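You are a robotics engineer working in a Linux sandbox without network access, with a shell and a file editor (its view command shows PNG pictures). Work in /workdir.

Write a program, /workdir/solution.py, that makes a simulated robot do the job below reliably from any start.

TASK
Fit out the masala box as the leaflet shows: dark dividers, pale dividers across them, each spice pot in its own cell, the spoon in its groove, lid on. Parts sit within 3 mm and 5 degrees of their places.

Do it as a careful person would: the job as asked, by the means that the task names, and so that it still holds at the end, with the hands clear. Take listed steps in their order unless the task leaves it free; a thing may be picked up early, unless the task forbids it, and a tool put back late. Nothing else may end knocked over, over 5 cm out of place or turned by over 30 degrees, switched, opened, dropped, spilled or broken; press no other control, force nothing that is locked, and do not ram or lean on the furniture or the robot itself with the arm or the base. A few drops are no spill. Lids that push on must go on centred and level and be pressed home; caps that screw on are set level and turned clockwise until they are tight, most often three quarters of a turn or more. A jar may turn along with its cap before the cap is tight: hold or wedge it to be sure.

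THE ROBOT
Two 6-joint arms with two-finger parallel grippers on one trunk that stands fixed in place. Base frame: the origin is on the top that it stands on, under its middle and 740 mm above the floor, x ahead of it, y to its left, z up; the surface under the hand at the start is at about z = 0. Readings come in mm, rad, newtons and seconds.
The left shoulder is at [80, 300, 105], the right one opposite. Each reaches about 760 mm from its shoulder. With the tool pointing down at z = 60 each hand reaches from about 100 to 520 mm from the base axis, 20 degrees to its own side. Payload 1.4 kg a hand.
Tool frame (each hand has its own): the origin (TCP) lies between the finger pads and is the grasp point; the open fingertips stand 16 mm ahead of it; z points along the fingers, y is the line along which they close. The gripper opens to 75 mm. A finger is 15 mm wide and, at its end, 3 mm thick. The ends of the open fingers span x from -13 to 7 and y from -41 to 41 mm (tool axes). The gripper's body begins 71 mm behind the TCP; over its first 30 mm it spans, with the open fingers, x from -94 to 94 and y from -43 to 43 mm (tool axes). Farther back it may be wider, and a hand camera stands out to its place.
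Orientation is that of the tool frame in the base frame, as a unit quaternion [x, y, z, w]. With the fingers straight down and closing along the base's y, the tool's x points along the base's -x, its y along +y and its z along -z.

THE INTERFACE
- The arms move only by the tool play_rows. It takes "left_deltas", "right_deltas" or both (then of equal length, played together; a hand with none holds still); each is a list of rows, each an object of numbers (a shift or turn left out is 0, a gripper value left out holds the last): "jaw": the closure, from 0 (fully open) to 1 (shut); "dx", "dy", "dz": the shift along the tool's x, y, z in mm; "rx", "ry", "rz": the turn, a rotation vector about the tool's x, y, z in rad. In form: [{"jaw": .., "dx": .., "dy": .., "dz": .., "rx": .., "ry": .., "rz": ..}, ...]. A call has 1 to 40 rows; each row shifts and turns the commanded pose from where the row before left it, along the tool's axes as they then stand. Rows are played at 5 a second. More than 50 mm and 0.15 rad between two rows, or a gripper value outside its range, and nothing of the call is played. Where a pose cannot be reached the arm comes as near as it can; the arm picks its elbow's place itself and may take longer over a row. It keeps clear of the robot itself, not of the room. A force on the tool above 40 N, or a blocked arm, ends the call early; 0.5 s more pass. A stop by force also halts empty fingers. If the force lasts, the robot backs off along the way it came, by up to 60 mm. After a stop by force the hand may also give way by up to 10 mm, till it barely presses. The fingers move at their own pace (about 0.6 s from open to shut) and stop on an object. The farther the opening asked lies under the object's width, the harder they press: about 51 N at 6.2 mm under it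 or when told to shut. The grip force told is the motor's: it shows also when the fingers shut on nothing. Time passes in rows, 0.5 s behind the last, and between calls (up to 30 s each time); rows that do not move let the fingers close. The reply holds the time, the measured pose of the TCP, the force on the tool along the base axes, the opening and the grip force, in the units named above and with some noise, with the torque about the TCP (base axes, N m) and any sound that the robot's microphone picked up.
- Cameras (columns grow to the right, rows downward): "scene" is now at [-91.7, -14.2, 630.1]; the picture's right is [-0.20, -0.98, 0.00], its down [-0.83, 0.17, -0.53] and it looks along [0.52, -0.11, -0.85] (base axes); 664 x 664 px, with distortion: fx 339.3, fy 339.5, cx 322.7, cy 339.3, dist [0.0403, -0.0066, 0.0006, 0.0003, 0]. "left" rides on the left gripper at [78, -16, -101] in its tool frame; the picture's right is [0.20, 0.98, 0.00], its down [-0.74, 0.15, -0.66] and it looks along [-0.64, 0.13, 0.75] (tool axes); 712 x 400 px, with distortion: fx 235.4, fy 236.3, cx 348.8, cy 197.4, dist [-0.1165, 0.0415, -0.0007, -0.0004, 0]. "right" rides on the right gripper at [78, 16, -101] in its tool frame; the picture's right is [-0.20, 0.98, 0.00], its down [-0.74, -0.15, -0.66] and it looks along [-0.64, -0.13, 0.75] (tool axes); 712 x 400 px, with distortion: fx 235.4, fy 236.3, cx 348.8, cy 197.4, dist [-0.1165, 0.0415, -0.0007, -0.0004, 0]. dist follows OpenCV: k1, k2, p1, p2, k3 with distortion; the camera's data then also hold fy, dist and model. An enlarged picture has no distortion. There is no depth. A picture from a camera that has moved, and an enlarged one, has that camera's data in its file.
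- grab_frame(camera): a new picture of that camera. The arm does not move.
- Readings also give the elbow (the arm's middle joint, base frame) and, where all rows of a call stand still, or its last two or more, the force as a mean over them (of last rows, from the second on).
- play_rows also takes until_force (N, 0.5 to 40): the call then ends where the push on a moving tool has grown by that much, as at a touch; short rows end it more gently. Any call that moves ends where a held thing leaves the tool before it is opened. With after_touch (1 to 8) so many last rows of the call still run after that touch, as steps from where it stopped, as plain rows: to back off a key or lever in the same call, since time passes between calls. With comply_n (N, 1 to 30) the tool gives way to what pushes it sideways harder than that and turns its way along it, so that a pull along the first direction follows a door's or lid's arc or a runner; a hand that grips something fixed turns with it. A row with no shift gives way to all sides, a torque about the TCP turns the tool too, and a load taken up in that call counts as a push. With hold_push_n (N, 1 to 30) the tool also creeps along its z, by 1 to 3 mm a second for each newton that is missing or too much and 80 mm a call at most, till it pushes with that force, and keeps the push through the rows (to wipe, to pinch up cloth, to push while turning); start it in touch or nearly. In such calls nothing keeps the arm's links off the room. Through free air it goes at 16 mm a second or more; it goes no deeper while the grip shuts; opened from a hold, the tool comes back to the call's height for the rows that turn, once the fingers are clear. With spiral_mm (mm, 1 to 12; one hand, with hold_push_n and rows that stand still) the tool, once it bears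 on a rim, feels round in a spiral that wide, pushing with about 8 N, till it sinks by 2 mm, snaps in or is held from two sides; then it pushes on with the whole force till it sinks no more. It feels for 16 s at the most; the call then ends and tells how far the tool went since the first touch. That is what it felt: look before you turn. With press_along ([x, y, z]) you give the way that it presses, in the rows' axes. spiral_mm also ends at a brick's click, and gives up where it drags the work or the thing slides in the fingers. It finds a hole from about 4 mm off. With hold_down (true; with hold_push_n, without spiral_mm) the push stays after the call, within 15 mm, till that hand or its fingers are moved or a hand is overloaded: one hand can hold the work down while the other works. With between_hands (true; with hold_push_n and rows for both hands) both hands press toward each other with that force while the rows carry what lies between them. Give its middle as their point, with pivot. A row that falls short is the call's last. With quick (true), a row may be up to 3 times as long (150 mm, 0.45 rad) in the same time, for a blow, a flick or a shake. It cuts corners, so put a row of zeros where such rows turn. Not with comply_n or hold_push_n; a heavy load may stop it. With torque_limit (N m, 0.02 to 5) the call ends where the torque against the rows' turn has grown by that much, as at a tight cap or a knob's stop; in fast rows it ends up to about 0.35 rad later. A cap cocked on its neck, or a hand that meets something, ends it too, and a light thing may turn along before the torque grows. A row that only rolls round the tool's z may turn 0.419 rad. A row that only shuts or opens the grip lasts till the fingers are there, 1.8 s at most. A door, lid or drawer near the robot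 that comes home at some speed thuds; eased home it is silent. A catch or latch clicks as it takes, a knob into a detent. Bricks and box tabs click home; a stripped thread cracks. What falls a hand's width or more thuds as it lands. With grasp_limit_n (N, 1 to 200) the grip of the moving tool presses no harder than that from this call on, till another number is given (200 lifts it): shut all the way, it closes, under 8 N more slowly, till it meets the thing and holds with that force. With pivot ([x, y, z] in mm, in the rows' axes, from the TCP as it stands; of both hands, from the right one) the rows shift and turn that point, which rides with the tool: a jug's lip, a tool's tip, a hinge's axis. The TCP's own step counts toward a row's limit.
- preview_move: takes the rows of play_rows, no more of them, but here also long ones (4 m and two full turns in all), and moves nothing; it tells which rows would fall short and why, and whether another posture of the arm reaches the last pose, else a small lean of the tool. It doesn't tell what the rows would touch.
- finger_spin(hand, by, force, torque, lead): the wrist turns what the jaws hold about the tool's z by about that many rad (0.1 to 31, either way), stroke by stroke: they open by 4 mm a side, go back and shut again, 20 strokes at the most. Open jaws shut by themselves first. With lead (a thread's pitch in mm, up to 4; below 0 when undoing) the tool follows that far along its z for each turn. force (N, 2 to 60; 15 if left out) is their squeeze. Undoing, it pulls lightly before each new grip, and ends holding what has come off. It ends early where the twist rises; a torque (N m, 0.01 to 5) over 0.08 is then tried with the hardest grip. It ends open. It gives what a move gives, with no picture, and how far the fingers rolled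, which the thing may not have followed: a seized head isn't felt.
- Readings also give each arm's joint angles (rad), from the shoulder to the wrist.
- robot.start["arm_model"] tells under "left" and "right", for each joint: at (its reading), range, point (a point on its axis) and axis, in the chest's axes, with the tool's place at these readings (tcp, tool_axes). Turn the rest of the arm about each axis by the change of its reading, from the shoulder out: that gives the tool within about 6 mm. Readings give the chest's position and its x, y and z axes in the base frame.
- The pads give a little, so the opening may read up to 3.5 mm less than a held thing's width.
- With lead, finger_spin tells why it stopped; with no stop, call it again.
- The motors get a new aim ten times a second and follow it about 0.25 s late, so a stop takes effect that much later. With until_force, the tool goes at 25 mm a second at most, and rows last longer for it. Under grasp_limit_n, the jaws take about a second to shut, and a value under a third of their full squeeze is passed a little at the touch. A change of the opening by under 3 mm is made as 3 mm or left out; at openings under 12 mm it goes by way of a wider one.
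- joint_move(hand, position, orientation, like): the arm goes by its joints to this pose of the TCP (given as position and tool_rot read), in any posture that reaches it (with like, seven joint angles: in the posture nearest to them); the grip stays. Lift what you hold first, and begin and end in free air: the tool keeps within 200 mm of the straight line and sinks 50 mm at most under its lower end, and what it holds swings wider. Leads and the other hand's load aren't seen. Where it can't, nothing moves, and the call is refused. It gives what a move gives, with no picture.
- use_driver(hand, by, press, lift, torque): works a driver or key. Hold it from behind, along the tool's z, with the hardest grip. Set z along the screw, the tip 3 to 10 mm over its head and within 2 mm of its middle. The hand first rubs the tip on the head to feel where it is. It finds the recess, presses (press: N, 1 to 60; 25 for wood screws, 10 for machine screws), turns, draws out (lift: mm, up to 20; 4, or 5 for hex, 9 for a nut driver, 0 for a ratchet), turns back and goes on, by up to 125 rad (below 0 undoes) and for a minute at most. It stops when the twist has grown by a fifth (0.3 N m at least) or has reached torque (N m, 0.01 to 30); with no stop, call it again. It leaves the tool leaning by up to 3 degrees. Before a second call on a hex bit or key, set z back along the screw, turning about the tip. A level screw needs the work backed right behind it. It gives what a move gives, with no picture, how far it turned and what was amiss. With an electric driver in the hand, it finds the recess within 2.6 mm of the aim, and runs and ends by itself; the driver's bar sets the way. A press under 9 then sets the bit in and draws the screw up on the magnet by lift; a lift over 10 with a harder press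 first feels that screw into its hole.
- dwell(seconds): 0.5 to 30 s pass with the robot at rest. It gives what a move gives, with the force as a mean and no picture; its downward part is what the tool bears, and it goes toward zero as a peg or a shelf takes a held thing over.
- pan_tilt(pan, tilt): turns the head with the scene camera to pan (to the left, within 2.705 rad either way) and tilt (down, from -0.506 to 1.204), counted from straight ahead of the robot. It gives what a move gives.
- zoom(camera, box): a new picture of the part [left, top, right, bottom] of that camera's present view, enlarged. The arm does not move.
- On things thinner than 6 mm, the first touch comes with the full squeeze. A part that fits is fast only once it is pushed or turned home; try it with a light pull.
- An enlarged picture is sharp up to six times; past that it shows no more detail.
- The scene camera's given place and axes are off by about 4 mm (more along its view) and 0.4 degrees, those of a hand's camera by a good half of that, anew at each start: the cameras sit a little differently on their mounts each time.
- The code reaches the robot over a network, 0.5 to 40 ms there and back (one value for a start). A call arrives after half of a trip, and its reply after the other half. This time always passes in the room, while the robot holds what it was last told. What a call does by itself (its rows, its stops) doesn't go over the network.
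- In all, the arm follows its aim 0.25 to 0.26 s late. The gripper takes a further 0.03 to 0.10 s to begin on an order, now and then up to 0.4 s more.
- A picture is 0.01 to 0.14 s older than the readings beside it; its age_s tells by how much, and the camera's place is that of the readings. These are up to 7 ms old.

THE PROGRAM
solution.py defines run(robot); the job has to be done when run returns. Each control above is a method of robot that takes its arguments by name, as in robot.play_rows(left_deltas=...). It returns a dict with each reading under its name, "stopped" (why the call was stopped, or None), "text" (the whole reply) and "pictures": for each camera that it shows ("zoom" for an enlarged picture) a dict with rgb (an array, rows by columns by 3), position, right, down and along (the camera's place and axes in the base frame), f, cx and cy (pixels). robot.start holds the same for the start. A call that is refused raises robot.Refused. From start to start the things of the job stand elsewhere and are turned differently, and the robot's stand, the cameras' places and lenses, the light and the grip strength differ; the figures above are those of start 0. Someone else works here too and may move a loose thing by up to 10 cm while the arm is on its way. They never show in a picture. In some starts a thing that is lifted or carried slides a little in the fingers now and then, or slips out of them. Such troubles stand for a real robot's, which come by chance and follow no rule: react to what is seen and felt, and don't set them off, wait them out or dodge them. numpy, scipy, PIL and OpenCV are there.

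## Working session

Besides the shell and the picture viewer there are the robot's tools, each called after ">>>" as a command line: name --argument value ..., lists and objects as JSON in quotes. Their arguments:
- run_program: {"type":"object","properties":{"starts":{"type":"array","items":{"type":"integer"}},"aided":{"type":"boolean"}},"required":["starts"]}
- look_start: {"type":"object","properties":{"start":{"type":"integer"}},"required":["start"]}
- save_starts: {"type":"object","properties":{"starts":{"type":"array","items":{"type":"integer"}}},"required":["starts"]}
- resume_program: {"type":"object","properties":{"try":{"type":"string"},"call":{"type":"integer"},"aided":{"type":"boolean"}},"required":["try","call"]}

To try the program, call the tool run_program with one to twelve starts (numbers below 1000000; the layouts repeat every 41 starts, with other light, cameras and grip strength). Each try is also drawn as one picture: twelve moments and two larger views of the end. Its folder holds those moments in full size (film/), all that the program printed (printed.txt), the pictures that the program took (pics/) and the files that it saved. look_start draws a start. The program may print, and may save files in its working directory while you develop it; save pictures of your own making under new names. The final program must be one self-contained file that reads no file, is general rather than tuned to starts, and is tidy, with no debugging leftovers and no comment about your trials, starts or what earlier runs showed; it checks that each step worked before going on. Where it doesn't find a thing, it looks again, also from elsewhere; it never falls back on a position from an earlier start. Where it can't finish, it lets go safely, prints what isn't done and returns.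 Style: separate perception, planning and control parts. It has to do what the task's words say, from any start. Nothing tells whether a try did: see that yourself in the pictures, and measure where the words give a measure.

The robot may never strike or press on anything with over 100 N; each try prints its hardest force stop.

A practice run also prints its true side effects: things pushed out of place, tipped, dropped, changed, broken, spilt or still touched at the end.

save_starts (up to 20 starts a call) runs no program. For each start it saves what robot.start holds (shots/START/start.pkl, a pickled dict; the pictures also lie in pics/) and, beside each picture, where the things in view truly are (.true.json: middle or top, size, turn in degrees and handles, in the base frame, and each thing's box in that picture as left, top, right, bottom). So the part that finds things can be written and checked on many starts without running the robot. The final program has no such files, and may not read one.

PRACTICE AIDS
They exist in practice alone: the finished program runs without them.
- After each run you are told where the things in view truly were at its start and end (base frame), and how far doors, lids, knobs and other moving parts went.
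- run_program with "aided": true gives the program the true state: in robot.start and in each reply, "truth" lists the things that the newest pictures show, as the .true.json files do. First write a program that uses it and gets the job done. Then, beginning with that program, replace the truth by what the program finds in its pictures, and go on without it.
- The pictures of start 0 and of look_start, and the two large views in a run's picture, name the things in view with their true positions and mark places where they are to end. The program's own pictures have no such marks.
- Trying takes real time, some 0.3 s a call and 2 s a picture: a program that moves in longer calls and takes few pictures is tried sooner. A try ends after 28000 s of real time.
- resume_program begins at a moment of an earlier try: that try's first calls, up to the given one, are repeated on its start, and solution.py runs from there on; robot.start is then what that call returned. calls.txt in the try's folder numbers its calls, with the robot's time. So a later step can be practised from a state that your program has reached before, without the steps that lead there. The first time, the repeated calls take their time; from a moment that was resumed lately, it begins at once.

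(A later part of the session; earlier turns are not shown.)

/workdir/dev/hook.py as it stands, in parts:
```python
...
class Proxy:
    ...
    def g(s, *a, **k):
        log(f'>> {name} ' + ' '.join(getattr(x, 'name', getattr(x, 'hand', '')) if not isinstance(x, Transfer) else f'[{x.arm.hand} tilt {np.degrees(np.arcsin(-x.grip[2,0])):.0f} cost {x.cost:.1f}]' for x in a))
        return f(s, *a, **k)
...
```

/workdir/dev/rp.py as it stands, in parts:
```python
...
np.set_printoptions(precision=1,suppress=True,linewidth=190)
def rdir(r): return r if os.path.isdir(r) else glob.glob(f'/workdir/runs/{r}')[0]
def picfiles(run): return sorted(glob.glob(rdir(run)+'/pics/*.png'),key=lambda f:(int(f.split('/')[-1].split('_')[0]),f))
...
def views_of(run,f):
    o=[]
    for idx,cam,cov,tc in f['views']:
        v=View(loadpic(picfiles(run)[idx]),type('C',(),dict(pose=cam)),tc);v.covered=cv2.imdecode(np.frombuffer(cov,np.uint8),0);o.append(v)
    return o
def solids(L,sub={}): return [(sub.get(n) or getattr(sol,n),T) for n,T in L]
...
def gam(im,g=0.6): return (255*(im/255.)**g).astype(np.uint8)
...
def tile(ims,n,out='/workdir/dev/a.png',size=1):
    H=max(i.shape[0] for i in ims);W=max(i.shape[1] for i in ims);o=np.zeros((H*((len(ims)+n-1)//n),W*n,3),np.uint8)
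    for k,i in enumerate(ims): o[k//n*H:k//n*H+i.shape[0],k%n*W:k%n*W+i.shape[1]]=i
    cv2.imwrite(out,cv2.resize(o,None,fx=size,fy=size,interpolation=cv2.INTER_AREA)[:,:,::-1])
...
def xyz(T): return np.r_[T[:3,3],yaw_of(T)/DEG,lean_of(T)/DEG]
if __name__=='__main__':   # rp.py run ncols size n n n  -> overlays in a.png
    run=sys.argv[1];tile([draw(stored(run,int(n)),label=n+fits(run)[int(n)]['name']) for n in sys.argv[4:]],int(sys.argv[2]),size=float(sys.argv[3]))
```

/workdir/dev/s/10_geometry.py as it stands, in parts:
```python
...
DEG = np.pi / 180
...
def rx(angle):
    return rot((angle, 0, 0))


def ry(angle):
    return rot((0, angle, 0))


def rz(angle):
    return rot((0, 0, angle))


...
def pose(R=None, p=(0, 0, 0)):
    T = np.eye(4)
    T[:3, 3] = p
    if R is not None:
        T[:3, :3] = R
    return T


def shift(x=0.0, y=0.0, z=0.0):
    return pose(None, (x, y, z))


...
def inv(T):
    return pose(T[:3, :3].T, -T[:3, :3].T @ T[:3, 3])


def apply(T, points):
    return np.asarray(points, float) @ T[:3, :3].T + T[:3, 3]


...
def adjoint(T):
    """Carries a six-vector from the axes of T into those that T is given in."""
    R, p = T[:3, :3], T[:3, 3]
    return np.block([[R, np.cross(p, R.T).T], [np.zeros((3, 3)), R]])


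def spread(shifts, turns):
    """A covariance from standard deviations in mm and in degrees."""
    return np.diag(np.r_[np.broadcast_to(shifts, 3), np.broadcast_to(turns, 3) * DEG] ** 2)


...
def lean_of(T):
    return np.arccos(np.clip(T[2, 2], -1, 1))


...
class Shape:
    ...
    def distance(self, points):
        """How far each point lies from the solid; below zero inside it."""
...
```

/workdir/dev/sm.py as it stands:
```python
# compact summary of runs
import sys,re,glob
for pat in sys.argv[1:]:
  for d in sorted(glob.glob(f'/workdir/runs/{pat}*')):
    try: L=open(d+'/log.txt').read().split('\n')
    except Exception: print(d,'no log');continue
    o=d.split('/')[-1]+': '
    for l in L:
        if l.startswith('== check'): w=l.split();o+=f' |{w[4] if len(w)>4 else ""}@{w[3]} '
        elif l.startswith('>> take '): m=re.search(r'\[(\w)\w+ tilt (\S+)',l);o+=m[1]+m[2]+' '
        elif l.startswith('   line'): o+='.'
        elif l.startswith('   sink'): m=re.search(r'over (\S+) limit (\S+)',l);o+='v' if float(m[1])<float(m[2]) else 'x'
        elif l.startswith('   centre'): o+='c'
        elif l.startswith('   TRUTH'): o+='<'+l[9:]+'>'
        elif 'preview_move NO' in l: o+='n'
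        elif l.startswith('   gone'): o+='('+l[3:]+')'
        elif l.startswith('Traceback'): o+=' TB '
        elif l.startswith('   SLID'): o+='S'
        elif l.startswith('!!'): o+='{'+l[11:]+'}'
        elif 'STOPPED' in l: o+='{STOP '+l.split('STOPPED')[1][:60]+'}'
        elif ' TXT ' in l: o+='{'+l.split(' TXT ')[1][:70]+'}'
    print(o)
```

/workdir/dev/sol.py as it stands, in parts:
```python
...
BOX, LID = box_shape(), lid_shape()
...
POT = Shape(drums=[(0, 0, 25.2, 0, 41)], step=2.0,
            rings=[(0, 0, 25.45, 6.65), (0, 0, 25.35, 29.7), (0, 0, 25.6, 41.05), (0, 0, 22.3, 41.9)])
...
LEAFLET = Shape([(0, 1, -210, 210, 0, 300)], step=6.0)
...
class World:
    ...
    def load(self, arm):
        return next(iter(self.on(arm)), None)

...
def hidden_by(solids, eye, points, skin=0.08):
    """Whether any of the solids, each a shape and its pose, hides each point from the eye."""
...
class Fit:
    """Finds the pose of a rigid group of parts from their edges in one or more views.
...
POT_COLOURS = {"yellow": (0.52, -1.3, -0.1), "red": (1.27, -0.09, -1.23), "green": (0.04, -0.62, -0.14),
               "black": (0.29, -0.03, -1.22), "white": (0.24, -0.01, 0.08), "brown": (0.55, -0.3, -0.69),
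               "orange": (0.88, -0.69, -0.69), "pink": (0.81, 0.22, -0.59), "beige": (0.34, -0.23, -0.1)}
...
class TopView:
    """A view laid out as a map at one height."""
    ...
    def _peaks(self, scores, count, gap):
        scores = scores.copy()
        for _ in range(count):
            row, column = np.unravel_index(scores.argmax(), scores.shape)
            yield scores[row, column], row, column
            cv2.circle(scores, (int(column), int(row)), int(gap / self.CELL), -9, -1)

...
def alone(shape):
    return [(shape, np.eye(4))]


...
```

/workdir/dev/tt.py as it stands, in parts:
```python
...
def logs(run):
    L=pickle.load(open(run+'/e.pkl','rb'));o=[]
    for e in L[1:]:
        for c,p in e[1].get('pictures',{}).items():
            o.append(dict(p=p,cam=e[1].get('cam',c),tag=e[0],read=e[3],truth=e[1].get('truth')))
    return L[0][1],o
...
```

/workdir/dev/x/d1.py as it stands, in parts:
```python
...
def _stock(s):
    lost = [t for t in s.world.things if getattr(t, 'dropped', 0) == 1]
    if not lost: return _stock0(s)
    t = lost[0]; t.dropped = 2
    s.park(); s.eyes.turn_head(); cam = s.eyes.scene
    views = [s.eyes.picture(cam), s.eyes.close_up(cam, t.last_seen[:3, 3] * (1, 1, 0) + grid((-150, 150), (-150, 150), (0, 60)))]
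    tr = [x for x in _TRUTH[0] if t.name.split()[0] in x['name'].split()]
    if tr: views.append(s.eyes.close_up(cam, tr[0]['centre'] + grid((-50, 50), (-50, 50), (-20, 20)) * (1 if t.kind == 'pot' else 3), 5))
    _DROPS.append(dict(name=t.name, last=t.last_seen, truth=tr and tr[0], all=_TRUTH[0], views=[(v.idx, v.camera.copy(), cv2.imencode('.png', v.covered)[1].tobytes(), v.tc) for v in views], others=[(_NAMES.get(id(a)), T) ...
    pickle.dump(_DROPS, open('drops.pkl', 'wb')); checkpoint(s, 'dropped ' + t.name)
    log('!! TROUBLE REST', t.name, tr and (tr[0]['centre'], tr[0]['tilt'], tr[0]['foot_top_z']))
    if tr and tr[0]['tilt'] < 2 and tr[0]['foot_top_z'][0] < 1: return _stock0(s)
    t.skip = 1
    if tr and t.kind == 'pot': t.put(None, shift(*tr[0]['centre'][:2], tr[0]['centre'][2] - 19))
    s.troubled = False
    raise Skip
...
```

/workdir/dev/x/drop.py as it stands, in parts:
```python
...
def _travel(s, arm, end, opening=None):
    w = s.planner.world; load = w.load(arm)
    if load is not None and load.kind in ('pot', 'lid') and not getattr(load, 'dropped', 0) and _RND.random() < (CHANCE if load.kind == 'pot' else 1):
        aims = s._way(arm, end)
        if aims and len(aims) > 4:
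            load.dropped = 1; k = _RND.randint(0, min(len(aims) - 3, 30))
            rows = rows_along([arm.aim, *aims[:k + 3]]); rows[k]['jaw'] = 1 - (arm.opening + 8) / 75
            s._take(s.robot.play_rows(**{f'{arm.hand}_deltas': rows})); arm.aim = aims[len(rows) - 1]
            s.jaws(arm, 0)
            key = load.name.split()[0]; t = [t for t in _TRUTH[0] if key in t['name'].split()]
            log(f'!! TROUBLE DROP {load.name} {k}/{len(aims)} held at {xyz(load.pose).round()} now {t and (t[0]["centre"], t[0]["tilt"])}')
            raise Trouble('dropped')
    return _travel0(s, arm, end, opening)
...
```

```bash
cd /workdir/dev; for d in ../runs/023*; do echo $d | sed 's/.*start//' | tr '\n' ' '; grep -h "TROUBLE DROP\|TROUBLE REST" $d/log.txt | sed 's/!! TROUBLE //; s/ now .*//; s/ pot//; s/\.0//g; s/\.\( \|\]\)/\1/g' | awk '/DROP/{printf "| %s %s z%s ", $2,$3,$(NF-2)} /REST/{$1="";$2="";printf "%s ",$0}' | tr -s ' '; echo; done; grep -A14 Traceback ../runs/023_start77/log.txt | tail -9 | cut -c1-150
```

```text
42 | yellow 1/17 z61 ([99, -137, 21], 0, [0, 42]) | red 16/19 z65 ([402, -52, 37], 38, [2, 72]) | green 14/17 z67 ([407, -139, 55], 0, [34, 76]) | beige 2/22 z66 ([490, 269, 21], 0, [0, 42]) | lid 7/24 z138 ([421, -211, 58], 13, [0, 116]) 
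43 | yellow 7/38 z74 ([187, 295, 21], 0, [0, 42]) | red 11/32 z78 ([263, 358, 21], 180, [0, 42]) | green 0/18 z72 ([187, -141, 21], 0, [0, 42]) | black 0/16 z69 ([171, 379, 21], 0, [0, 42]) | orange 7/14 z73 ([185, 108, 21], 0, [0, 42]) | beige 24/32 z73 ([391, 192, 69], 0, [48, 90]) | lid 8/21 z93 ([474, -120, 28], 0, [0, 56]) 
45 | red 11/23 z78 ([500, -44, 25], 90, [-4, 54]) | green 3/11 z68 ([313, -432, 21], 0, [0, 42]) | black 4/19 z69 ([201, -75, 21], 0, [0, 42]) | white 15/18 z58 ([244, 15, 21], 0, [0, 42]) | brown 19/26 z68 ([270, -320, 25], 90, [-9, 59]) | orange 1/18 z69 ([162, 59, 21], 0, [0, 42]) | pink 7/19 z73 ([289, 91, 25], 90, [-7, 57]) | lid 16/24 z69 ([381, -307, 77], 0, [48, 105]) 
46 | yellow 10/15 z73 ([381, -226, 53], 0, [32, 74]) | green 21/24 z68 ([453, -306, 31], 90, [1, 60]) | black 0/9 z66 ([438, -90, 21], 0, [0, 42]) | pink 8/20 z77 ([364, -95, 21], 0, [0, 42]) | beige 9/25 z91 ([465, -62, 21], 0, [0, 42]) | lid 0/16 z90 ([398, -512, 28], 0, [0, 56]) 
47 | yellow 10/22 z73 ([283, -28, 25], 90, [-4, 54]) | red 23/33 z72 ([368, 216, 38], 37, [3, 73]) | green 12/17 z68 ([425, 43, 38], 46, [0, 76]) | black 14/20 z65 ([468, 301, 21], 0, [0, 42]) | white 6/36 z74 ([238, 535, 21], 0, [0, 42]) | brown 18/22 z66 ([337, 107, 55], 0, [34, 76]) | orange 26/30 z69 ([374, 283, 31], 48, [-9, 71]) 
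48 | yellow 9/17 z72 ([321, -82, 55], 5, [31, 79]) | red 1/16 z67 ([500, 257, 21], 0, [0, 42]) | green 11/19 z97 ([418, -172, 43], 140, [4, 81]) | black 6/12 z71 ([331, 89, 21], 0, [0, 42]) | white 0/22 z62 ([317, 405, 21], 0, [0, 42]) | brown 7/17 z97 ([273, -262, 21], 0, [0, 42]) | orange 4/19 z70 ([157, 27, 21], 0, [0, 42]) | pink 0/15 z66 ([344, 251, 21], 0, [0, 42]) | beige 9/19 z65 ([390, 77, 25], 90, [-5, 55]) | lid 17/28 z239 ([432, -114, 73], 2, [40, 106]) 
77 | red 13/20 z113 ([407, 206, 21], 0, [0, 42]) | green 10/15 z70 ([439, -9, 37], 46, [1, 73]) | brown 4/12 z94 ([370, -84, 21], 0, [0, 42]) 
78 | yellow 1/15 z69 ([138, -31, 21], 0, [0, 42]) | red 1/14 z73 ([233, 223, 21], 0, [0, 42]) | green 4/17 z71 ([281, -81, 21], 0, [0, 42]) | black 2/9 z68 ([319, -16, 21], 0, [0, 42]) | white 12/17 z67 ([511, 232, 21], 180, [0, 42]) | brown 16/22 z71 ([441, 8, 31], 90, [-3, 65]) | orange 21/28 z117 ([406, 101, 69], 0, [48, 90]) | pink 23/27 z61 ([210, 85, 21], 0, [0, 42]) | lid 11/18 z93 ([455, -60, 54], 10, [0, 108]) 
79 | yellow 5/21 z78 ([170, -158, 25], 90, [-5, 55]) | red 9/16 z84 ([403, 173, 31], 93, [-3, 64]) | white 6/18 z95 ([428, 283, 25], 11, [-2, 53]) | brown 7/14 z73 ([248, -88, 25], 90, [-5, 55]) | orange 8/21 z77 ([520, 271, 25], 90, [-4, 54]) | pink 9/24 z96 ([416, 356, 21], 0, [0, 42]) | beige 11/21 z94 ([529, 175, 25], 90, [-9, 59]) | lid 8/20 z72 ([417, -113, 57], 12, [0, 114]) 
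80 | red 12/15 z63 ([448, -38, 31], 90, [0, 62]) | green 15/19 z65 ([431, -155, 21], 0, [0, 42]) | black 13/17 z66 ([465, 93, 25], 90, [-7, 57]) | white 2/15 z69 ([282, 234, 21], 0, [0, 42]) | pink 8/18 z73 ([275, 340, 68], 0, [47, 89]) | lid 13/20 z98 ([385, -414, 28], 0, [0, 56]) 
    ~~~~~~~~~~~^^
  File "solution.py", line 2242, in g
    return f(s, *a, **k)
  File "solution.py", line 2140, in fit_out
    self.complete([(world.spoon, GROOVE)])
    ~~~~~~~~~~~~~^^^^^^^^^^^^^^^^^^^^^^^^^
  File "solution.py", line 2347, in _complete
    try: _complete0(s, p)
         ~~~~~~~~~~^^^^^^
```

```bash
cd /workdir/dev; grep -A40 Traceback ../runs/023_start77/log.txt | grep "File\|Error" | tail -8 | cut -c1-150; python3 sm.py 023_start77 023_start78 023_start47 023_start79 023_start48| sed 's/ |[a-z]*@[0-9]* [lr][-0-9]* \.*vvc*\b//g; s/{DROP \([a-z]*\)[^}]*}/{DROP \1}/g; s/{REST[^}]*}//g; s/{dropped}//g; s/\.0//g; s/ yaw [-0-9>]*//g; s/ |dropped@[0-9]*//g' | cut -c1-1800
```

```text
  File "solution.py", line 2347, in _complete
  File "solution.py", line 2128, in complete
  File "solution.py", line 2242, in g
  File "solution.py", line 2073, in review
  File "solution.py", line 1090, in look
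  File "solution.py", line 1095, in _extent
  File "solution.py", line 74, in apply
TypeError: 'NoneType' object is not subscriptable
023_start77:  |dark@33 l23 ..xvv |dark@77 l23 ....xxxv |pale@120 l23 ..xxx.vv |red@246 l30 {heard: thud}{DROP red} l23 ...vvcc |green@343 r30 {DROP green}  |brown@446 r23 {DROP brown} r23 .....S..x<wooden masala box [428, 51, 17] -> [420, 7, 17] tilt 0><yellow turmeric pot [504, 107, 27] -> [498, 60, 27] tilt 0><red chilli pot [502, 51, 27] -> [494, 3, 27] tilt 0><green cardamom pot [441, -10, 37] -> [430, -53, 37] tilt 43><black mustard pot [445, 108, 27] -> [440, 63, 27] tilt 0><white salt pot [444, 51, 27] -> [436, 5, 27] tilt 0>{STOP  stopped in row 13 (right hand): the arm was blocked; the co}{the box is not where it was}{stops so far: 1}{stops so far: 1}{stops so far: 1}{stops so far: 1}{stops so far: 1}{stops so far: 1}{the brown pot could not be set down} |spoon@547 {stops so far: 1}{stops so far: 1}{stops so far: 1}{stops so far: 1}{stops so far: 1}{stops so far: 1} TB 
023_start78:  |dark@33 l23 ...vSxxSx...xxx...vxxx..xvv |dark@135 l23 ..xvv |pale@168 l23 ..xvv |pale@200 l23 ....xvv |yellow@240 l0 {DROP yellow} l0 ...vvc |red@304 l8 {DROP red} l8 ..vvcc |green@366 l16 {STOP  stopped in row 5 (left hand): the held thing left the tool;}{the load slipped out of the left hand}l16 {DROP green} l16 ...vvc |black@455 l8 {DROP black} l8 ..vvc |white@605 l16 {DROP white}  |brown@624 l23 {DROP brown}  |orange@643 l16 {DROP orange}  |pink@661 l30 {heard: thud}{DROP pink} r16 .....xxx....xSxx...S.{STOP  stopped in row 5 (right hand): the arm was blocked; the com}x{stops so far: 1}x{stops so far: 1}x{STOP  stopped in row 22 (right hand): the arm was blocked; the co}.{stops so far: 2}.{stops so far: 2}.{stops so far: 2}.{stops so far: 2}Sx{stops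 so far: 2}x{stops so far: 2}x{stops so far: 2}.{stops so far: 2}.{stops so far: 2}.{stops so far: 2}.{stops so far: 2}Sx{stops so far: 2}x{STOP  stopped in row 13 (right hand): the arm was blocked; the co}x{stops so far: 3}.{stops so far: 3}.{STOP  stopped in row 2 (right hand): the arm was blocked; the com}.{stops so far: 4}.{stops so far: 4}x{stops so far: 4}x{stops so far: 4}Sx{stops so far: 4}{the pink pot does not go in}{stops so far: 4}{stops so far: 4}{stops so far: 4}{stops so far: 4}.{stops so far: 4}.{stops so far: 4}.{stops so far: 4}.{stops so far: 4}.{stops so far: 4}.{stops so far: 4}x{stops so far: 4}Sx{stops so far: 4}x{stops so far: 4}.{stops so far: 4}.{stops so far: 4}.{stops so far: 4}.{stops so far: 4}Sx{STOP  stopped in row 13 (right hand): the arm was blocked; the co}x{stops so far: 5}x{stops so far: 5}.{STOP  stopped in row 2 (right hand): the arm was blocked; the com}.{stops so far: 6}.{stops so far: 6}.{stops so far: 6}x{stops so far: 6}x{stops so far: 6}x{stops so far: 6}.{stops 
023_start47:  |dark@73 l23 ...xvv |pale@109 l23 ...xxvv |yellow@182 l8 <brown cumin pot [258, -5, 21] -> [245, -4, 21] tilt 0><brown cumin pot [245, -4, 21] -> [236, -2, 21] tilt 0>{DROP yellow}  |red@202 l-10 {DROP red}  |green@224 l16 {DROP green}  |black@242 l30 {DROP black} (gone brown pot)l8 ..vvccc |white@308 l0 {DROP white} l0 ..vvccc |brown@374 l0 {DROP brown}  |orange@395 l0 {DROP orange}  |beige@448 {no arm can bring the beige pot to its place}{no arm can bring the beige pot to its place}{no arm can bring the beige pot to its place}{no arm can bring the beige pot to its place}SS{not all parts could be brought to their places} |spoon@470 l30 .S.S.S.<orange mace pot [374, 282, 31] -> [369, 307, 25] tilt 90>{STOP  stopped in row 5 (left hand): the force on the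 tool passed }S.<brown cumin pot [347, 96, 55] -> [351, 87, 56] tilt 3>{left hand out of reach, approached as far as the arm can: row 4 (row 4}.{left hand out of reach, approached as far as the arm can: row 1 (row 1}.{left hand out of reach, approached as far as the arm can: row 1 (row 1}x{stops so far: 1, the hardest at 40 N}x{stops so far: 1, the hardest at 40 N}x{stops so far: 1, the hardest at 40 N}.{stops so far: 1, the hardest at 40 N}.{stops so far: 1, the hardest at 40 N}.{left hand out of reach, approached as far as the arm can: row 1 (row 1}.{left hand out of reach, approached as far as the arm can: row 1 (row 1}x{stops so far: 1, the hardest at 40 N}x{stops so far: 1, the hardest at 40 N}x{STOP  stopped in row 5 (left hand): the force on the tool passed }.{left hand out of reach, approached as far as the arm can: row 1 (row 1}.{left hand out of reach, approached as far as the arm can: row 1 (row 1}.{left hand out of reach, approached as far as the arm can: row 1 (row 1}.{left hand out of reach, ap
023_start79:  |dark@32 l23 ..xxx...xxx..vv |pale@142 l23 .S...xxx..vv |pale@190 l23 S..xxx.xxx..xxx....vv |yellow@271 l30 {DROP yellow}  |red@291 l23 {DROP red}  |white@392 l16 {heard: thud}{DROP white}  |brown@412 r16 <little wooden spice spoon [239, 54, 16] -> [233, 42, 16] tilt 13>{DROP brown}  |orange@430 l30 <white salt pot [428, 283, 25] -> [418, 286, 25] tilt 11>{DROP orange}  |pink@450 l8 {heard: thud}{DROP pink} (gone spoon rest)l8 ....vvccc |beige@523 l16 {DROP beige} SSS{not all parts could be brought to their places} |spoon@545 {not all parts could be brought to their places} |lid@654 r16 {DROP lid} {not all parts could be brought to their places}
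023_start48:  |dark@31 l23 ....xxvv |dark@82 l23 ....xxvv |yellow@185 l23 {DROP yellow}  |red@205 l30 {DROP red} l30 ......vvccc |green@288 r-10 {DROP green}  |black@321 r16 {DROP black} r16 .....vvc |white@389 l16 {DROP white} l16 ...vvccc |brown@463 r0 {heard: thud}{DROP brown} r8 ..vvc |orange@521 l0 {DROP orange} l0 ...vvccc |pink@588 l0 {DROP pink} l0 r8 <yellow turmeric pot [321, -79, 55] -> [328, -94, 54] tilt 4>..vSvccc |beige@677 l23 {DROP beige} SS{not all parts could be brought to their places} |spoon@698 l42 <yellow turmeric pot [327, -98, 54] -> [344, -110, 38] tilt 45>..vvcccSl42 ..vvcccSl42 ...xSxx..vvcccSl42 ..vvcccS{not all parts could be brought to their places} |lid@872 r16 <green cardamom pot [438, -174, 42] -> [436, -170, 53] tilt 110><green cardamom pot [436, -170, 53] -> [424, -207, 21] tilt 180>{DROP lid} {not all parts could be brought to their places}
```

```bash
cd /workdir/dev; cat > d2.py <<'E'
from rp import *
def drops(pat='023*'):
    for d in sorted(glob.glob('/workdir/runs/'+pat)):
        for k,x in enumerate(pickle.load(open(d+'/drops.pkl','rb'))):
            t=x['truth']
            if t and not(t['tilt']<2 and t['foot_top_z'][0]<1) and len(x['views'])==3: x['run']=d;x['id']=d.split('start')[1]+x['name'].split()[0];yield x
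if __name__=='__main__':
    ims=[]
    for x in drops():
        v=views_of(x['run'],x)[2];im=cv2.resize(gam(np.clip(np.exp(v.logs)-8,0,255),0.8),(200,200),interpolation=cv2.INTER_AREA)
        cv2.putText(im,f"{x['id']} {x['truth']['tilt']} z{x['truth']['centre'][2]:.0f}",(3,14),0,0.45,(255,255,255),1);ims.append(im)
    tile(ims,8);print(len(ims))
E
python3 d2.py
```

```text
35
```

View /workdir/dev/a.png

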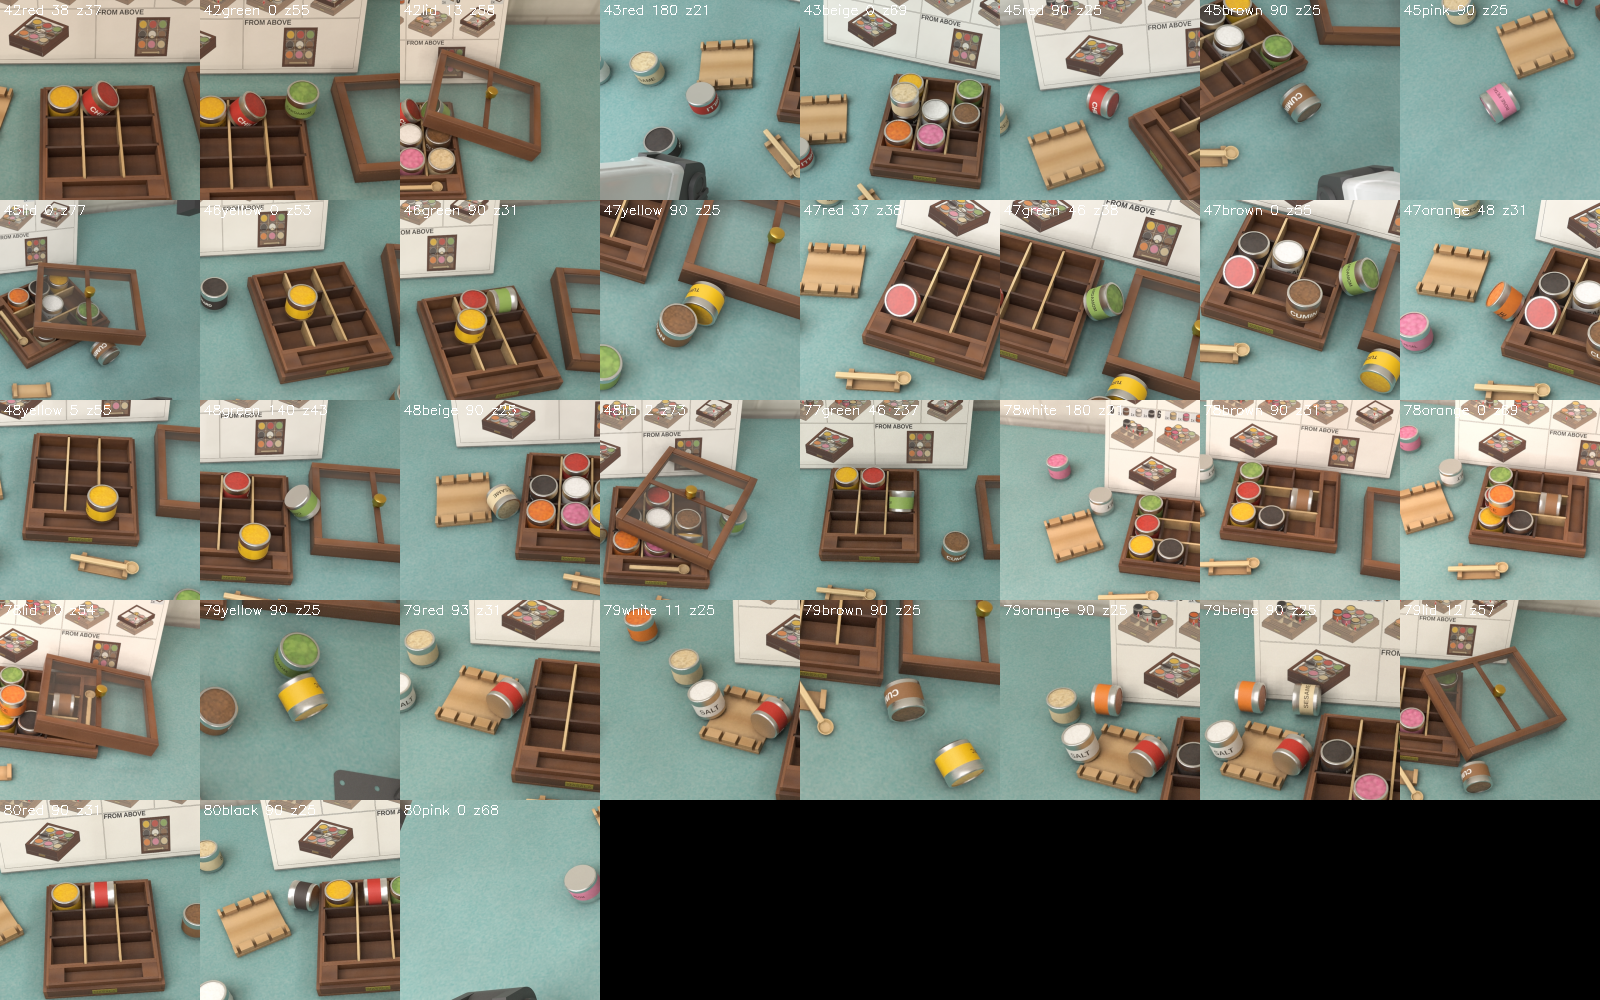

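```bash
cd /workdir/dev; sed -n 1,24p s/10_geometry.py; sed -n 78,206p s/10_geometry.py; cat s/25_estimate.py
```

```text
"""Fits out the masala box as its leaflet shows.

Lengths are in mm and angles in rad. A pose is a 4 x 4 matrix; a small change of a pose is a
six-vector (shift, then turn) in that pose's own axes.

The file has these parts: geometry, the parts of the kit, the arms' model, perception, planning,
control, and the job itself.
"""
import itertools
from dataclasses import dataclass

import cv2
import numpy as np
from scipy.linalg import block_diag
from scipy.spatial.transform import Rotation

DEG = np.pi / 180
HANDS = ("left", "right")


class Trouble(Exception):
    """A step did not work out."""


    return pose(rot(change[3:]), change[:3])


def change(A, B):
    """The six-vector that leads from pose A to pose B."""
    T = inv(A) @ B
    return np.r_[T[:3, 3], rotvec(T[:3, :3])]


def adjoint(T):
    """Carries a six-vector from the axes of T into those that T is given in."""
    R, p = T[:3, :3], T[:3, 3]
    return np.block([[R, np.cross(p, R.T).T], [np.zeros((3, 3)), R]])


def spread(shifts, turns):
    """A covariance from standard deviations in mm and in degrees."""
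    return np.diag(np.r_[np.broadcast_to(shifts, 3), np.broadcast_to(turns, 3) * DEG] ** 2)


def yaw_of(T):
    return np.arctan2(T[1, 0], T[0, 0])


def lean_of(T):
    return np.arccos(np.clip(T[2, 2], -1, 1))


def grounded(T, z=0.0):
    return flat(T[0, 3], T[1, 3], yaw_of(T), z)


def apart(A, B):
    """The level distance between two poses."""
    return np.hypot(*(A[:2, 3] - B[:2, 3]))


def between(A, B, part):
    turn = rotvec(A[:3, :3].T @ B[:3, :3])
    return pose(A[:3, :3] @ rot(turn * part), A[:3, 3] + (B[:3, 3] - A[:3, 3]) * part)


def grid(*axes):
    return np.array(list(itertools.product(*axes)), float)


def circle(radius, z, count):
    angle = np.arange(count) * 2 * np.pi / count
    return np.c_[radius * np.cos(angle), radius * np.sin(angle), np.full(count, z)]


class Shape:
    """A solid of blocks (x0, x1, y0, y1, z0, z1) and upright drums (x, y, radius, z0, z1).

    Its outline is made of the blocks' creases, the drums' sides and the given rings (x, y, radius, z).
    """

    def __init__(self, blocks=(), drums=(), rings=(), step=3.0, fewest=1):
        blocks = np.array(blocks, float).reshape(-1, 3, 2)
        self.low, self.high = blocks.min(2), blocks.max(2)
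        self.drums = np.array(drums, float).reshape(-1, 5)
        self.step = step
        edges = list(self._creases(fewest))
        for x, y, radius, z in rings:
            ring = circle(1.0, 0.0, int(2 * np.pi * radius / step))
            edges.append((ring * radius + (x, y, z), np.cross((0, 0, 1), ring)))
        self.points, self.tangents = (np.vstack(part) for part in zip(*edges))
        lows = [*self.low, *[(x - r, y - r, z0) for x, y, r, z0, _ in self.drums]]
        highs = [*self.high, *[(x + r, y + r, z1) for x, y, r, _, z1 in self.drums]]
        self.bounds = np.array([np.min(lows, 0), np.max(highs, 0)])
        self.corners = grid(*self.bounds.T)

    def _creases(self, fewest):
        axes = np.eye(3)
        for (low, high), a in itertools.product(zip(self.low, self.high), range(3)):
            u, w = (a + 1) % 3, (a + 2) % 3
            count = max(fewest, round((high[a] - low[a]) / self.step))
            along = low[a] + (np.arange(count) + 0.5) * (high[a] - low[a]) / count
            for at_u, at_w in grid((low[u], high[u]), (low[w], high[w])):
                line = along[:, None] * axes[a] + at_u * axes[u] + at_w * axes[w]
                solid = sum(self.distance(line + 0.05 * (i * axes[u] + j * axes[w])) < 0
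                            for i in (-1, 1) for j in (-1, 1))
                line = line[solid % 2 == 1]
                yield line, np.tile(axes[a], (len(line), 1))

    def outline(self, eye):
        """Points on the edges that may show from this eye, and the edges' directions there."""
        points, tangents = [self.points], [self.tangents]
        for x, y, radius, z0, z1 in self.drums:
            way = eye[:2] - (x, y)
            if np.hypot(*way) > 1.1 * radius:
                z = np.arange(z0 + self.step / 2, z1, self.step)
                for side in (-1, 1):
                    angle = np.arctan2(way[1], way[0]) + side * np.arccos(radius / np.hypot(*way))
                    points.append(grid([x + radius * np.cos(angle)], [y + radius * np.sin(angle)], z))
                    tangents.append(np.tile((0.0, 0.0, 1.0), (len(z), 1)))
        return np.vstack(points), np.vstack(tangents)

    def hides(self, eye, points, skin=0.08):
        """Whether the solid lies between the eye and each point."""
        way = points - eye
        way[np.abs(way) < 1e-9] = 1e-9
        a = (self.low + skin - eye) / way[:, None]
        b = (self.high - skin - eye) / way[:, None]
        enter, leave = np.minimum(a, b).max(2), np.maximum(a, b).min(2)
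        hidden = ((enter < leave) & (enter < 1) & (leave > 0)).any(1)
        for x, y, radius, z0, z1 in self.drums:
            off, square = eye[:2] - (x, y), (way[:, :2] ** 2).sum(1)
            middle = -way[:, :2] @ off / square
            half = np.sqrt(np.maximum(middle ** 2 - (off @ off - (radius - skin) ** 2) / square, 0))
            a, b = (z0 + skin - eye[2]) / way[:, 2], (z1 - skin - eye[2]) / way[:, 2]
            enter = np.maximum(middle - half, np.minimum(a, b))
            leave = np.minimum(middle + half, np.maximum(a, b))
            hidden |= (enter < leave) & (enter < 1) & (leave > 0)
        return hidden

    def distance(self, points):
        """How far each point lies from the solid; below zero inside it."""
        def from_gaps(gaps):
            return np.linalg.norm(np.maximum(gaps, 0), axis=-1) + np.minimum(gaps.max(-1), 0)
        gaps = np.maximum(self.low - points[:, None], points[:, None] - self.high)
        nearest = from_gaps(gaps).min(1, initial=np.inf)
        for x, y, radius, z0, z1 in self.drums:
            gaps = np.c_[np.hypot(points[:, 0] - x, points[:, 1] - y) - radius,
                         np.maximum(z0 - points[:, 2], points[:, 2] - z1)]
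            nearest = np.minimum(nearest, from_gaps(gaps))
        return nearest



# ======================================================================================
# Estimation
# ======================================================================================

class Estimate:
    """Numbers that are only roughly known, with one covariance for them all: a Kalman filter.

    Its methods take where, a function that gives a pose, and the unknowns on which that depends.
    """

    def __init__(self):
        self.values, self.cov = np.zeros(0), np.zeros((0, 0))

    def add(self, deviations):
        """Takes in new unknowns that start at zero. Returns their indices."""
        self.values = np.r_[self.values, np.zeros(len(deviations))]
        self.cov = block_diag(self.cov, np.diag(np.square(deviations)))
        return list(range(len(self.values) - len(deviations), len(self.values)))

    def loosen(self, unknowns, deviations):
        self.cov[unknowns, unknowns] += np.square(deviations)

    def _slopes(self, where, unknowns):
        here, slopes = where(), np.zeros((6, len(self.values)))
        for i in unknowns:
            self.values[i] += 1e-4
            slopes[:, i] = change(here, where()) / 1e-4
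            self.values[i] -= 1e-4
        return slopes

    def doubt(self, where, unknowns):
        """The covariance of the pose."""
        H = self._slopes(where, unknowns)
        return H @ self.cov @ H.T

    def surprise(self, where, unknowns, seen, noise):
        miss = change(where(), seen)
        return miss @ np.linalg.solve(self.doubt(where, unknowns) + noise, miss)

    def learn(self, where, unknowns, seen, noise):
        """Takes in that the pose was seen here. A very surprising sight counts for less."""
        noise = noise * max(1.0, self.surprise(where, unknowns, seen, noise) / 25)
        before = self.values
        for _ in range(2):
            H = self._slopes(where, unknowns)
            gain = self.cov @ H.T @ np.linalg.inv(H @ self.cov @ H.T + noise)
            self.values = before + gain @ (change(where(), seen) + H @ (self.values - before))
        self.cov -= gain @ H @ self.cov
        self.cov = (self.cov + self.cov.T) / 2
```

```bash
cd /workdir/dev; cat > d3.py <<'E'
from d2 import *
import time
def blobs(top,name,tc,explained,near,count):
    col=top.colour-np.r_[tc,0.15]
    mid=np.array(POT_COLOURS[name]);sc=np.r_[0.07+(0.1,0.15)*np.abs(mid-POT_COLOURS['white'])[:2],0.35]
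    like=np.exp(-0.5*(((col-mid)/sc)**2).sum(-1))*top.open*np.where(explained,0.6,1)
    s=cv2.GaussianBlur(like.astype(np.float32),(0,0),10/top.CELL)*np.exp(-0.5*(np.linalg.norm(top.points[...,:2]-near[:2],axis=-1)/220)**2).astype(np.float32)
    return [(sc_,top.points[r,c]) for sc_,r,c in top._peaks(s,count,45)]
if __name__=='__main__':
  for x in drops():
    if x['name']=='lid' or x['id']=='80pink': continue
    V=views_of(x['run'],x);v=V[0];others=solids(x['others']);eye=v.camera[:3,3];c=np.array(x['truth']['centre'])
    bare=(v.foreign<0.05)&(v.covered==0);top=TopView(v,35,np.median(v.logs[bare,1]))
    P=top.points.reshape(-1,3);g=eye+(P-eye)*(eye[2]/(eye[2]-35))
    t0=time.time();ex=hidden_by([o for o in others],eye,g+(0,0,0.2),0).reshape(top.open.shape)
    B=blobs(top,x['name'].split()[0],x['views'][0][3],ex,x['last'][:3,3],4)
    w=(c-eye)/np.linalg.norm(c-eye)
    print(x['id'],f"from last {np.hypot(*(c-x['last'][:3,3])[:2]):.0f}",' '.join(f"{s:.2f}:{np.linalg.norm(np.cross(p-eye,w)):.0f}" for s,p in B),f'{time.time()-t0:.1f}s')
E
python3 d3.py
```

```text
42red from last 4 0.33:16 0.13:28 0.01:42 0.01:28 2.8s
42green from last 28 0.76:14 0.20:21 0.01:47 0.01:37 2.8s
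43red from last 105 0.16:17 0.00:391 0.00:383 0.00:408 2.8s
43beige from last 57 0.33:12 0.18:22 0.13:161 0.10:193 2.5s
45red from last 109 0.30:15 0.01:24 0.00:30 0.00:235 2.5s
45brown from last 63 0.36:15 0.28:148 0.24:167 0.24:122 2.8s
45pink from last 149 0.44:7 0.06:32 0.01:463 0.01:215 2.8s
46yellow from last 56 0.32:13 0.21:21 0.01:280 0.01:39 2.8s
46green from last 4 0.33:8 0.02:32 0.01:37 0.00:158 2.6s
47yellow from last 144 0.26:13 0.04:151 0.02:27 0.01:46 2.7s
47red from last 60 0.00:3 0.00:326 0.00:41 0.00:74 2.7s
47green from last 66 0.43:14 0.24:25 0.03:34 0.01:40 2.9s
47brown from last 68 0.49:12 0.18:180 0.18:137 0.18:113 2.9s
47orange from last 64 0.42:15 0.10:23 0.06:37 0.01:97 2.7s
48yellow from last 83 0.33:10 0.19:28 0.01:238 0.00:38 2.8s
48green from last 60 0.33:19 0.02:34 0.00:39 0.00:161 2.8s
48beige from last 79 0.57:14 0.20:21 0.13:162 0.12:195 2.7s
77green from last 47 0.37:6 0.01:44 0.00:46 0.00:155 3.0s
78white from last 169 0.52:13 0.38:21 0.37:70 0.37:165 2.8s
78brown from last 54 0.37:24 0.36:47 0.33:13 0.22:79 2.4s
78orange from last 58 0.29:12 0.24:23 0.01:45 0.01:69 2.8s
79yellow from last 119 0.37:11 0.04:239 0.01:36 0.01:49 2.7s
79red from last 98 0.16:17 0.01:33 0.00:40 0.00:57 2.6s
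79white from last 82 0.50:13 0.40:122 0.38:20 0.36:204 2.8s
79brown from last 131 0.38:16 0.29:296 0.24:74 0.22:212 2.9s
79orange from last 94 0.33:10 0.17:22 0.01:75 0.01:174 2.9s
79beige from last 162 0.40:12 0.21:23 0.21:209 0.18:250 2.6s
80red from last 9 0.25:2 0.12:32 0.00:43 0.00:36 2.8s
80black from last 87 0.33:8 0.23:27 0.10:330 0.07:341 2.7s
```

```bash
cd /workdir/dev; cat > d3.py <<'E'
from d2 import *
import time
from multiprocessing import Pool
def blobs(top,name,tc,near,count):
    col=top.colour-np.r_[tc,0.15]
    mid=np.array(POT_COLOURS[name]);sc=np.r_[0.07+(0.1,0.15)*np.abs(mid-POT_COLOURS['white'])[:2],0.35]
    like=(np.exp(-0.5*(((col-mid)/sc)**2).sum(-1))*top.open).astype(np.float32)
    s=(cv2.GaussianBlur(like,(0,0),16/top.CELL)-0.8*cv2.GaussianBlur(like,(0,0),40/top.CELL))*np.exp(-0.5*(np.linalg.norm(top.points[...,:2]-near[:2],axis=-1)/200)**2).astype(np.float32)
    return [(sc_,top.points[r,c]) for sc_,r,c in top._peaks(s,count,45)]
ATT=[np.eye(3),rx(np.pi)]+[rz(a*DEG)@ry(l*DEG) for l,n in((42,8),(90,12)) for a in np.arange(n)*360/n]
def one(x):
    V=views_of(x['run'],x);v=V[0];others=solids(x['others']);eye=v.camera[:3,3];c=np.array(x['truth']['centre'])
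    bare=(v.foreign<0.05)&(v.covered==0);top=TopView(v,35,np.median(v.logs[bare,1]))
    B=blobs(top,x['name'].split()[0],x['views'][0][3],x['last'][:3,3],3)
    w=(c-eye)/np.linalg.norm(c-eye);t0=time.time()
    o=x['id'].ljust(9)+' '.join(f"{s:.2f}:{np.linalg.norm(np.cross(p-eye,w)):.0f}" for s,p in B)
    p=min(B,key=lambda b:np.linalg.norm(np.cross(b[1]-eye,w))>25)[1];near=V[2]
    def fit(T,beside,deep,lean,starts,oth):
        s=inv(T)@np.r_[eye,1];s=s[:3]-(0,0,21);s/=np.linalg.norm(s);cov=spread(beside,(lean,lean,0.01));cov[:3,:3]+=np.outer(s,s)*deep**2
        A=adjoint(shift(z=21));return Fit([near],alone(POT),T,A@cov@A.T,oth,starts)
    R=[]
    for z in(26,56):
        q=eye+(p-eye)*(eye[2]-z)/(eye[2]-35)
        if z>30 and min(s.distance(apply(inv(T),q[None]))[0] for s,T in others if s is not LEAFLET)>40: continue
        R+=[fit(pose(A,q)@shift(z=-21),6,10,10,150,others) for A in ATT]
    key=lambda f:-f.score*min(1,f.count/250)**0.5
    R.sort(key=key);R=[fit(T,2,10,4,80,others) for f in R[:3] for T in(f.pose,f.pose@pose(rx(np.pi),(0,0,41)))];R.sort(key=key)
    f=R[0];e=apply(f.pose,(0,0,21))-c
    alt=[g for g in R if g.pose[:3,2]@f.pose[:3,2]<0.8]
    return o+f" | sc {f.score:.2f} n {f.count} lean {lean_of(f.pose)/DEG:.0f} vs {x['truth']['tilt']} across {np.linalg.norm(np.cross(e,w)):.0f} along {e@w:.0f} alt {alt[0].score if alt else 0:.2f} {time.time()-t0:.0f}s",f.pose
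if __name__=='__main__':
  X=[x for x in drops() if x['name']!='lid' and x['id']!='80pink']
  R=Pool(2).map(one,X)
  for r in R: print(r[0])
  pickle.dump([r[1] for r in R],open('d3.pkl','wb'))
E
OMP_NUM_THREADS=1 OPENBLAS_NUM_THREADS=1 python3 d3.py
```

```text
42red    0.25:16 0.09:28 0.00:170 | sc 0.81 n 254 lean 38 vs 38 across 2 along 8 alt 0.71 4s
42green  0.40:14 0.11:21 0.00:121 | sc 0.87 n 274 lean 0 vs 0 across 2 along 4 alt 0.71 4s
43red    0.06:17 0.00:395 0.00:392 | sc 0.45 n 166 lean 175 vs 180 across 12 along 16 alt 0.35 2s
43beige  0.31:12 0.11:22 0.08:162 | sc 0.83 n 274 lean 0 vs 0 across 4 along 2 alt 0.72 5s
45red    0.13:13 0.00:235 0.00:165 | sc 0.71 n 275 lean 90 vs 90 across 2 along 6 alt 0.66 2s
45brown  0.19:170 0.17:152 0.15:122 | sc 0.46 n 153 lean 84 vs 90 across 142 along 31 alt 0.39 5s
45pink   0.21:3 0.01:39 0.01:37 | sc 0.69 n 275 lean 90 vs 90 across 2 along 1 alt 0.60 2s
46yellow 0.27:12 0.15:23 0.00:277 | sc 0.87 n 274 lean 0 vs 0 across 3 along 2 alt 0.70 6s
46green  0.27:8 0.01:34 0.01:34 | sc 0.88 n 118 lean 90 vs 90 across 4 along -1 alt 0.43 4s
47yellow 0.14:13 0.02:151 0.00:32 | sc 0.90 n 185 lean 90 vs 90 across 4 along 2 alt 0.68 4s
47red    0.00:3 0.00:326 0.00:129 | sc 0.62 n 247 lean 38 vs 37 across 3 along 9 alt 0.65 6s
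47green  0.23:9 0.06:33 0.00:39 | sc 0.85 n 262 lean 46 vs 46 across 3 along 3 alt 0.69 4s
47brown  0.40:12 0.13:144 0.12:128 | sc 0.90 n 271 lean 0 vs 0 across 3 along 3 alt 0.73 6s
47orange 0.21:11 0.03:28 0.01:37 | sc 0.77 n 138 lean 133 vs 48 across 7 along -0 alt 0.43 4s
48yellow 0.27:8 0.12:30 0.01:238 | sc 0.88 n 271 lean 5 vs 5 across 6 along 1 alt 0.70 6s
48green  0.18:19 0.00:37 0.00:161 | sc 0.82 n 168 lean 140 vs 140 across 4 along -1 alt 0.47 4s
48beige  0.31:11 0.08:169 0.07:190 | sc 0.77 n 266 lean 90 vs 90 across 2 along 4 alt 0.64 2s
77green  0.31:6 0.00:153 0.00:268 | sc 0.69 n 261 lean 46 vs 46 across 1 along -2 alt 0.68 5s
78white  0.27:168 0.26:66 0.25:11 | sc 0.61 n 159 lean 179 vs 180 across 3 along 0 alt 0.47 2s
78brown  0.28:24 0.26:50 0.19:11 | sc 0.50 n 207 lean 92 vs 90 across 15 along -9 alt 0.47 5s
78orange 0.23:12 0.17:22 0.01:140 | sc 0.87 n 273 lean 0 vs 0 across 3 along 2 alt 0.76 4s
79yellow 0.18:11 0.02:239 0.01:36 | sc 0.71 n 274 lean 90 vs 90 across 6 along 5 alt 0.60 4s
79red    0.12:16 0.00:30 0.00:304 | sc 0.84 n 167 lean 93 vs 93 across 7 along 7 alt 0.48 4s
79white  0.33:114 0.28:15 0.26:142 | sc 0.76 n 274 lean 11 vs 11 across 6 along 6 alt 0.70 2s
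79brown  0.21:296 0.16:76 0.16:208 | sc 0.00 n 0 lean 0 vs 90 across 301 along 21 alt 0.00 0s
79orange 0.15:8 0.06:24 0.00:174 | sc 0.79 n 244 lean 90 vs 90 across 7 along 9 alt 0.61 4s
79beige  0.22:5 0.09:206 0.07:247 | sc 0.79 n 194 lean 90 vs 90 across 6 along 2 alt 0.55 4s
80red    0.20:5 0.04:39 0.00:29 | sc 0.76 n 155 lean 90 vs 90 across 9 along 10 alt 0.64 5s
80black  0.15:4 0.08:31 0.04:327 | sc 0.85 n 169 lean 90 vs 90 across 10 along 9 alt 0.50 4s
```

```bash
cd /workdir/dev; cat > d4.py <<'E'
from d2 import *
import time
from multiprocessing import Pool
KNOB=(0.5,-1.1,-0.2)
def blobs(top,mid,tc,near,free,count,size):
    col=top.colour-np.r_[tc,0.15]
    mid=np.array(mid);sc=np.r_[0.07+(0.1,0.15)*np.abs(mid-POT_COLOURS['white'])[:2],0.35]
    like=(np.exp(-0.5*(((col-mid)/sc)**2).sum(-1))*top.open*np.where(free,1,0.6)).astype(np.float32)
    s=cv2.GaussianBlur(like,(0,0),size/top.CELL)*np.exp(-0.5*(np.linalg.norm(top.points[...,:2]-near[:2],axis=-1)/200)**2).astype(np.float32)
    return [(sc_,top.points[r,c]) for sc_,r,c in top._peaks(s,count,45)]
def unexpl(top,others):
    points=top.points.reshape(-1,3);free=np.ones(len(points),bool)
    for shape,T in others:
        local=apply(inv(T),points[free]);outside=np.maximum(shape.bounds[0]-local,local-shape.bounds[1])[:,:2].max(1);free[free]=outside>(-20 if shape is LEAFLET else 5)
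    return free.reshape(top.open.shape)
ATT=[np.eye(3),rx(np.pi)]+[rz(a*DEG)@ry(l*DEG) for l,n in((42,8),(90,12)) for a in np.arange(n)*360/n]
def one(x):
    V=views_of(x['run'],x);v=V[0];others=solids(x['others']);eye=v.camera[:3,3];c=np.array(x['truth']['centre']);lid=x['name']=='lid'
    shape,mark,H=(LID,50,80) if lid else (POT,21,35)
    bare=(v.foreign<0.05)&(v.covered==0);top=TopView(v,H,np.median(v.logs[bare,1]))
    B=blobs(top,KNOB if lid else POT_COLOURS[x['name'].split()[0]],x['views'][0][3],x['last'][:3,3],unexpl(top,others),3,5 if lid else 12)
    k=c+(0,0,22*lid);w=(k-eye)/np.linalg.norm(k-eye);t0=time.time()
    o=x['id'].ljust(9)+' '.join(f"{s:.2f}:{np.linalg.norm(np.cross(p-eye,w)):.0f}" for s,p in B)
    p=min(B,key=lambda b:np.linalg.norm(np.cross(b[1]-eye,w))>25)[1];near=V[2]
    def fit(T,beside,deep,lean,starts):
        s=apply(inv(T),eye)-(0,0,mark);s/=np.linalg.norm(s);cov=spread(beside,(lean,lean,lean*0.7 if lid else 0.01));cov[:3,:3]+=np.outer(s,s)*deep**2
        A=adjoint(shift(z=mark));return Fit([near],alone(shape),T,A@cov@A.T,others,starts)
    R=[]
    for z in((80,) if lid else (26,56)):
        q=eye+(p-eye)*(eye[2]-z)/(eye[2]-H)
        if z==56 and min(s.distance(apply(inv(T),q[None]))[0] for s,T in others if s is not LEAFLET)>40: continue
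        R+=[fit(pose(A,q)@shift(z=-mark),3 if lid else 7,12,7 if lid else 10,200) for A in ([rz(a*DEG) for a in range(0,180,10)] if lid else ATT)]
    key=lambda f:-f.score*min(1,f.count/250)**0.5
    for _ in range(2):
        R.sort(key=key);R=R[:1]+[fit(T,3,10,4,100) for f in R[:3] for T in((f.pose,) if lid else (f.pose,f.pose@pose(rx(np.pi),(0,0,41))))]
    R.sort(key=key)
    f=R[0];e=apply(f.pose,(0,0,28 if lid else 21))-c
    alt=[g for g in R if g.pose[:3,2]@f.pose[:3,2]<0.8]
    return o+f" | sc {f.score:.2f} n {f.count} lean {lean_of(f.pose)/DEG:.0f} vs {x['truth']['tilt']} across {np.linalg.norm(np.cross(e,w)):.0f} along {e@w:.0f} alt {alt[0].score if alt else 0:.2f} {time.time()-t0:.0f}s",f.pose
if __name__=='__main__':
  X=[x for x in drops() if x['id']!='80pink' and any(a in x['id'] for a in sys.argv[1:])]
  R=Pool(2).map(one,X)
  for r in R: print(r[0])
E
OMP_NUM_THREADS=1 OPENBLAS_NUM_THREADS=1 python3 d4.py lid brown white 43red 47 77
```

```text
42lid    0.32:6 0.16:198 0.00:219 | sc 0.75 n 1093 lean 13 vs 13 across 3 along -2 alt 0.00 6s
43red    0.11:17 0.00:394 0.00:41 | sc 0.45 n 167 lean 175 vs 180 across 12 along 16 alt 0.34 3s
45brown  0.29:15 0.24:151 0.21:122 | sc 0.75 n 275 lean 90 vs 90 across 3 along 3 alt 0.48 3s
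45lid    0.19:3 0.10:70 0.01:188 | sc 0.78 n 1090 lean 0 vs 0 across 2 along -4 alt 0.00 5s
47yellow 0.22:13 0.03:151 0.01:29 | sc 0.90 n 185 lean 90 vs 90 across 4 along 2 alt 0.68 4s
47red    0.00:3 0.00:326 0.00:41 | sc 0.67 n 228 lean 43 vs 37 across 3 along 22 alt 0.86 6s
47green  0.33:12 0.17:26 0.02:40 | sc 0.86 n 261 lean 46 vs 46 across 3 along 3 alt 0.71 5s
47brown  0.45:12 0.21:137 0.18:203 | sc 0.90 n 271 lean 0 vs 0 across 3 along 3 alt 0.73 6s
47orange 0.32:12 0.08:25 0.07:35 | sc 0.78 n 275 lean 48 vs 48 across 3 along 4 alt 0.80 4s
48lid    0.20:2 0.01:98 0.00:231 | sc 0.71 n 1084 lean 2 vs 2 across 0 along -3 alt 0.00 5s
77green  0.31:6 0.01:44 0.01:46 | sc 0.69 n 260 lean 46 vs 46 across 1 along -2 alt 0.68 6s
78white  0.57:178 0.55:223 0.54:61 | sc 0.51 n 209 lean 137 vs 180 across 173 along -49 alt 0.36 6s
78brown  0.34:24 0.32:47 0.29:10 | sc 0.51 n 207 lean 92 vs 90 across 15 along -9 alt 0.47 6s
78lid    0.20:176 0.13:5 0.01:87 | sc 0.74 n 1079 lean 10 vs 10 across 3 along -6 alt 0.00 4s
79white  0.63:117 0.55:210 0.54:149 | sc 0.41 n 152 lean 42 vs 11 across 106 along 86 alt 0.37 3s
79brown  0.31:16 0.27:291 0.23:146 | sc 0.74 n 274 lean 90 vs 90 across 4 along 5 alt 0.50 3s
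79lid    0.38:8 0.11:203 0.02:156 | sc 0.70 n 1094 lean 11 vs 12 across 4 along -1 alt 0.00 5s
```

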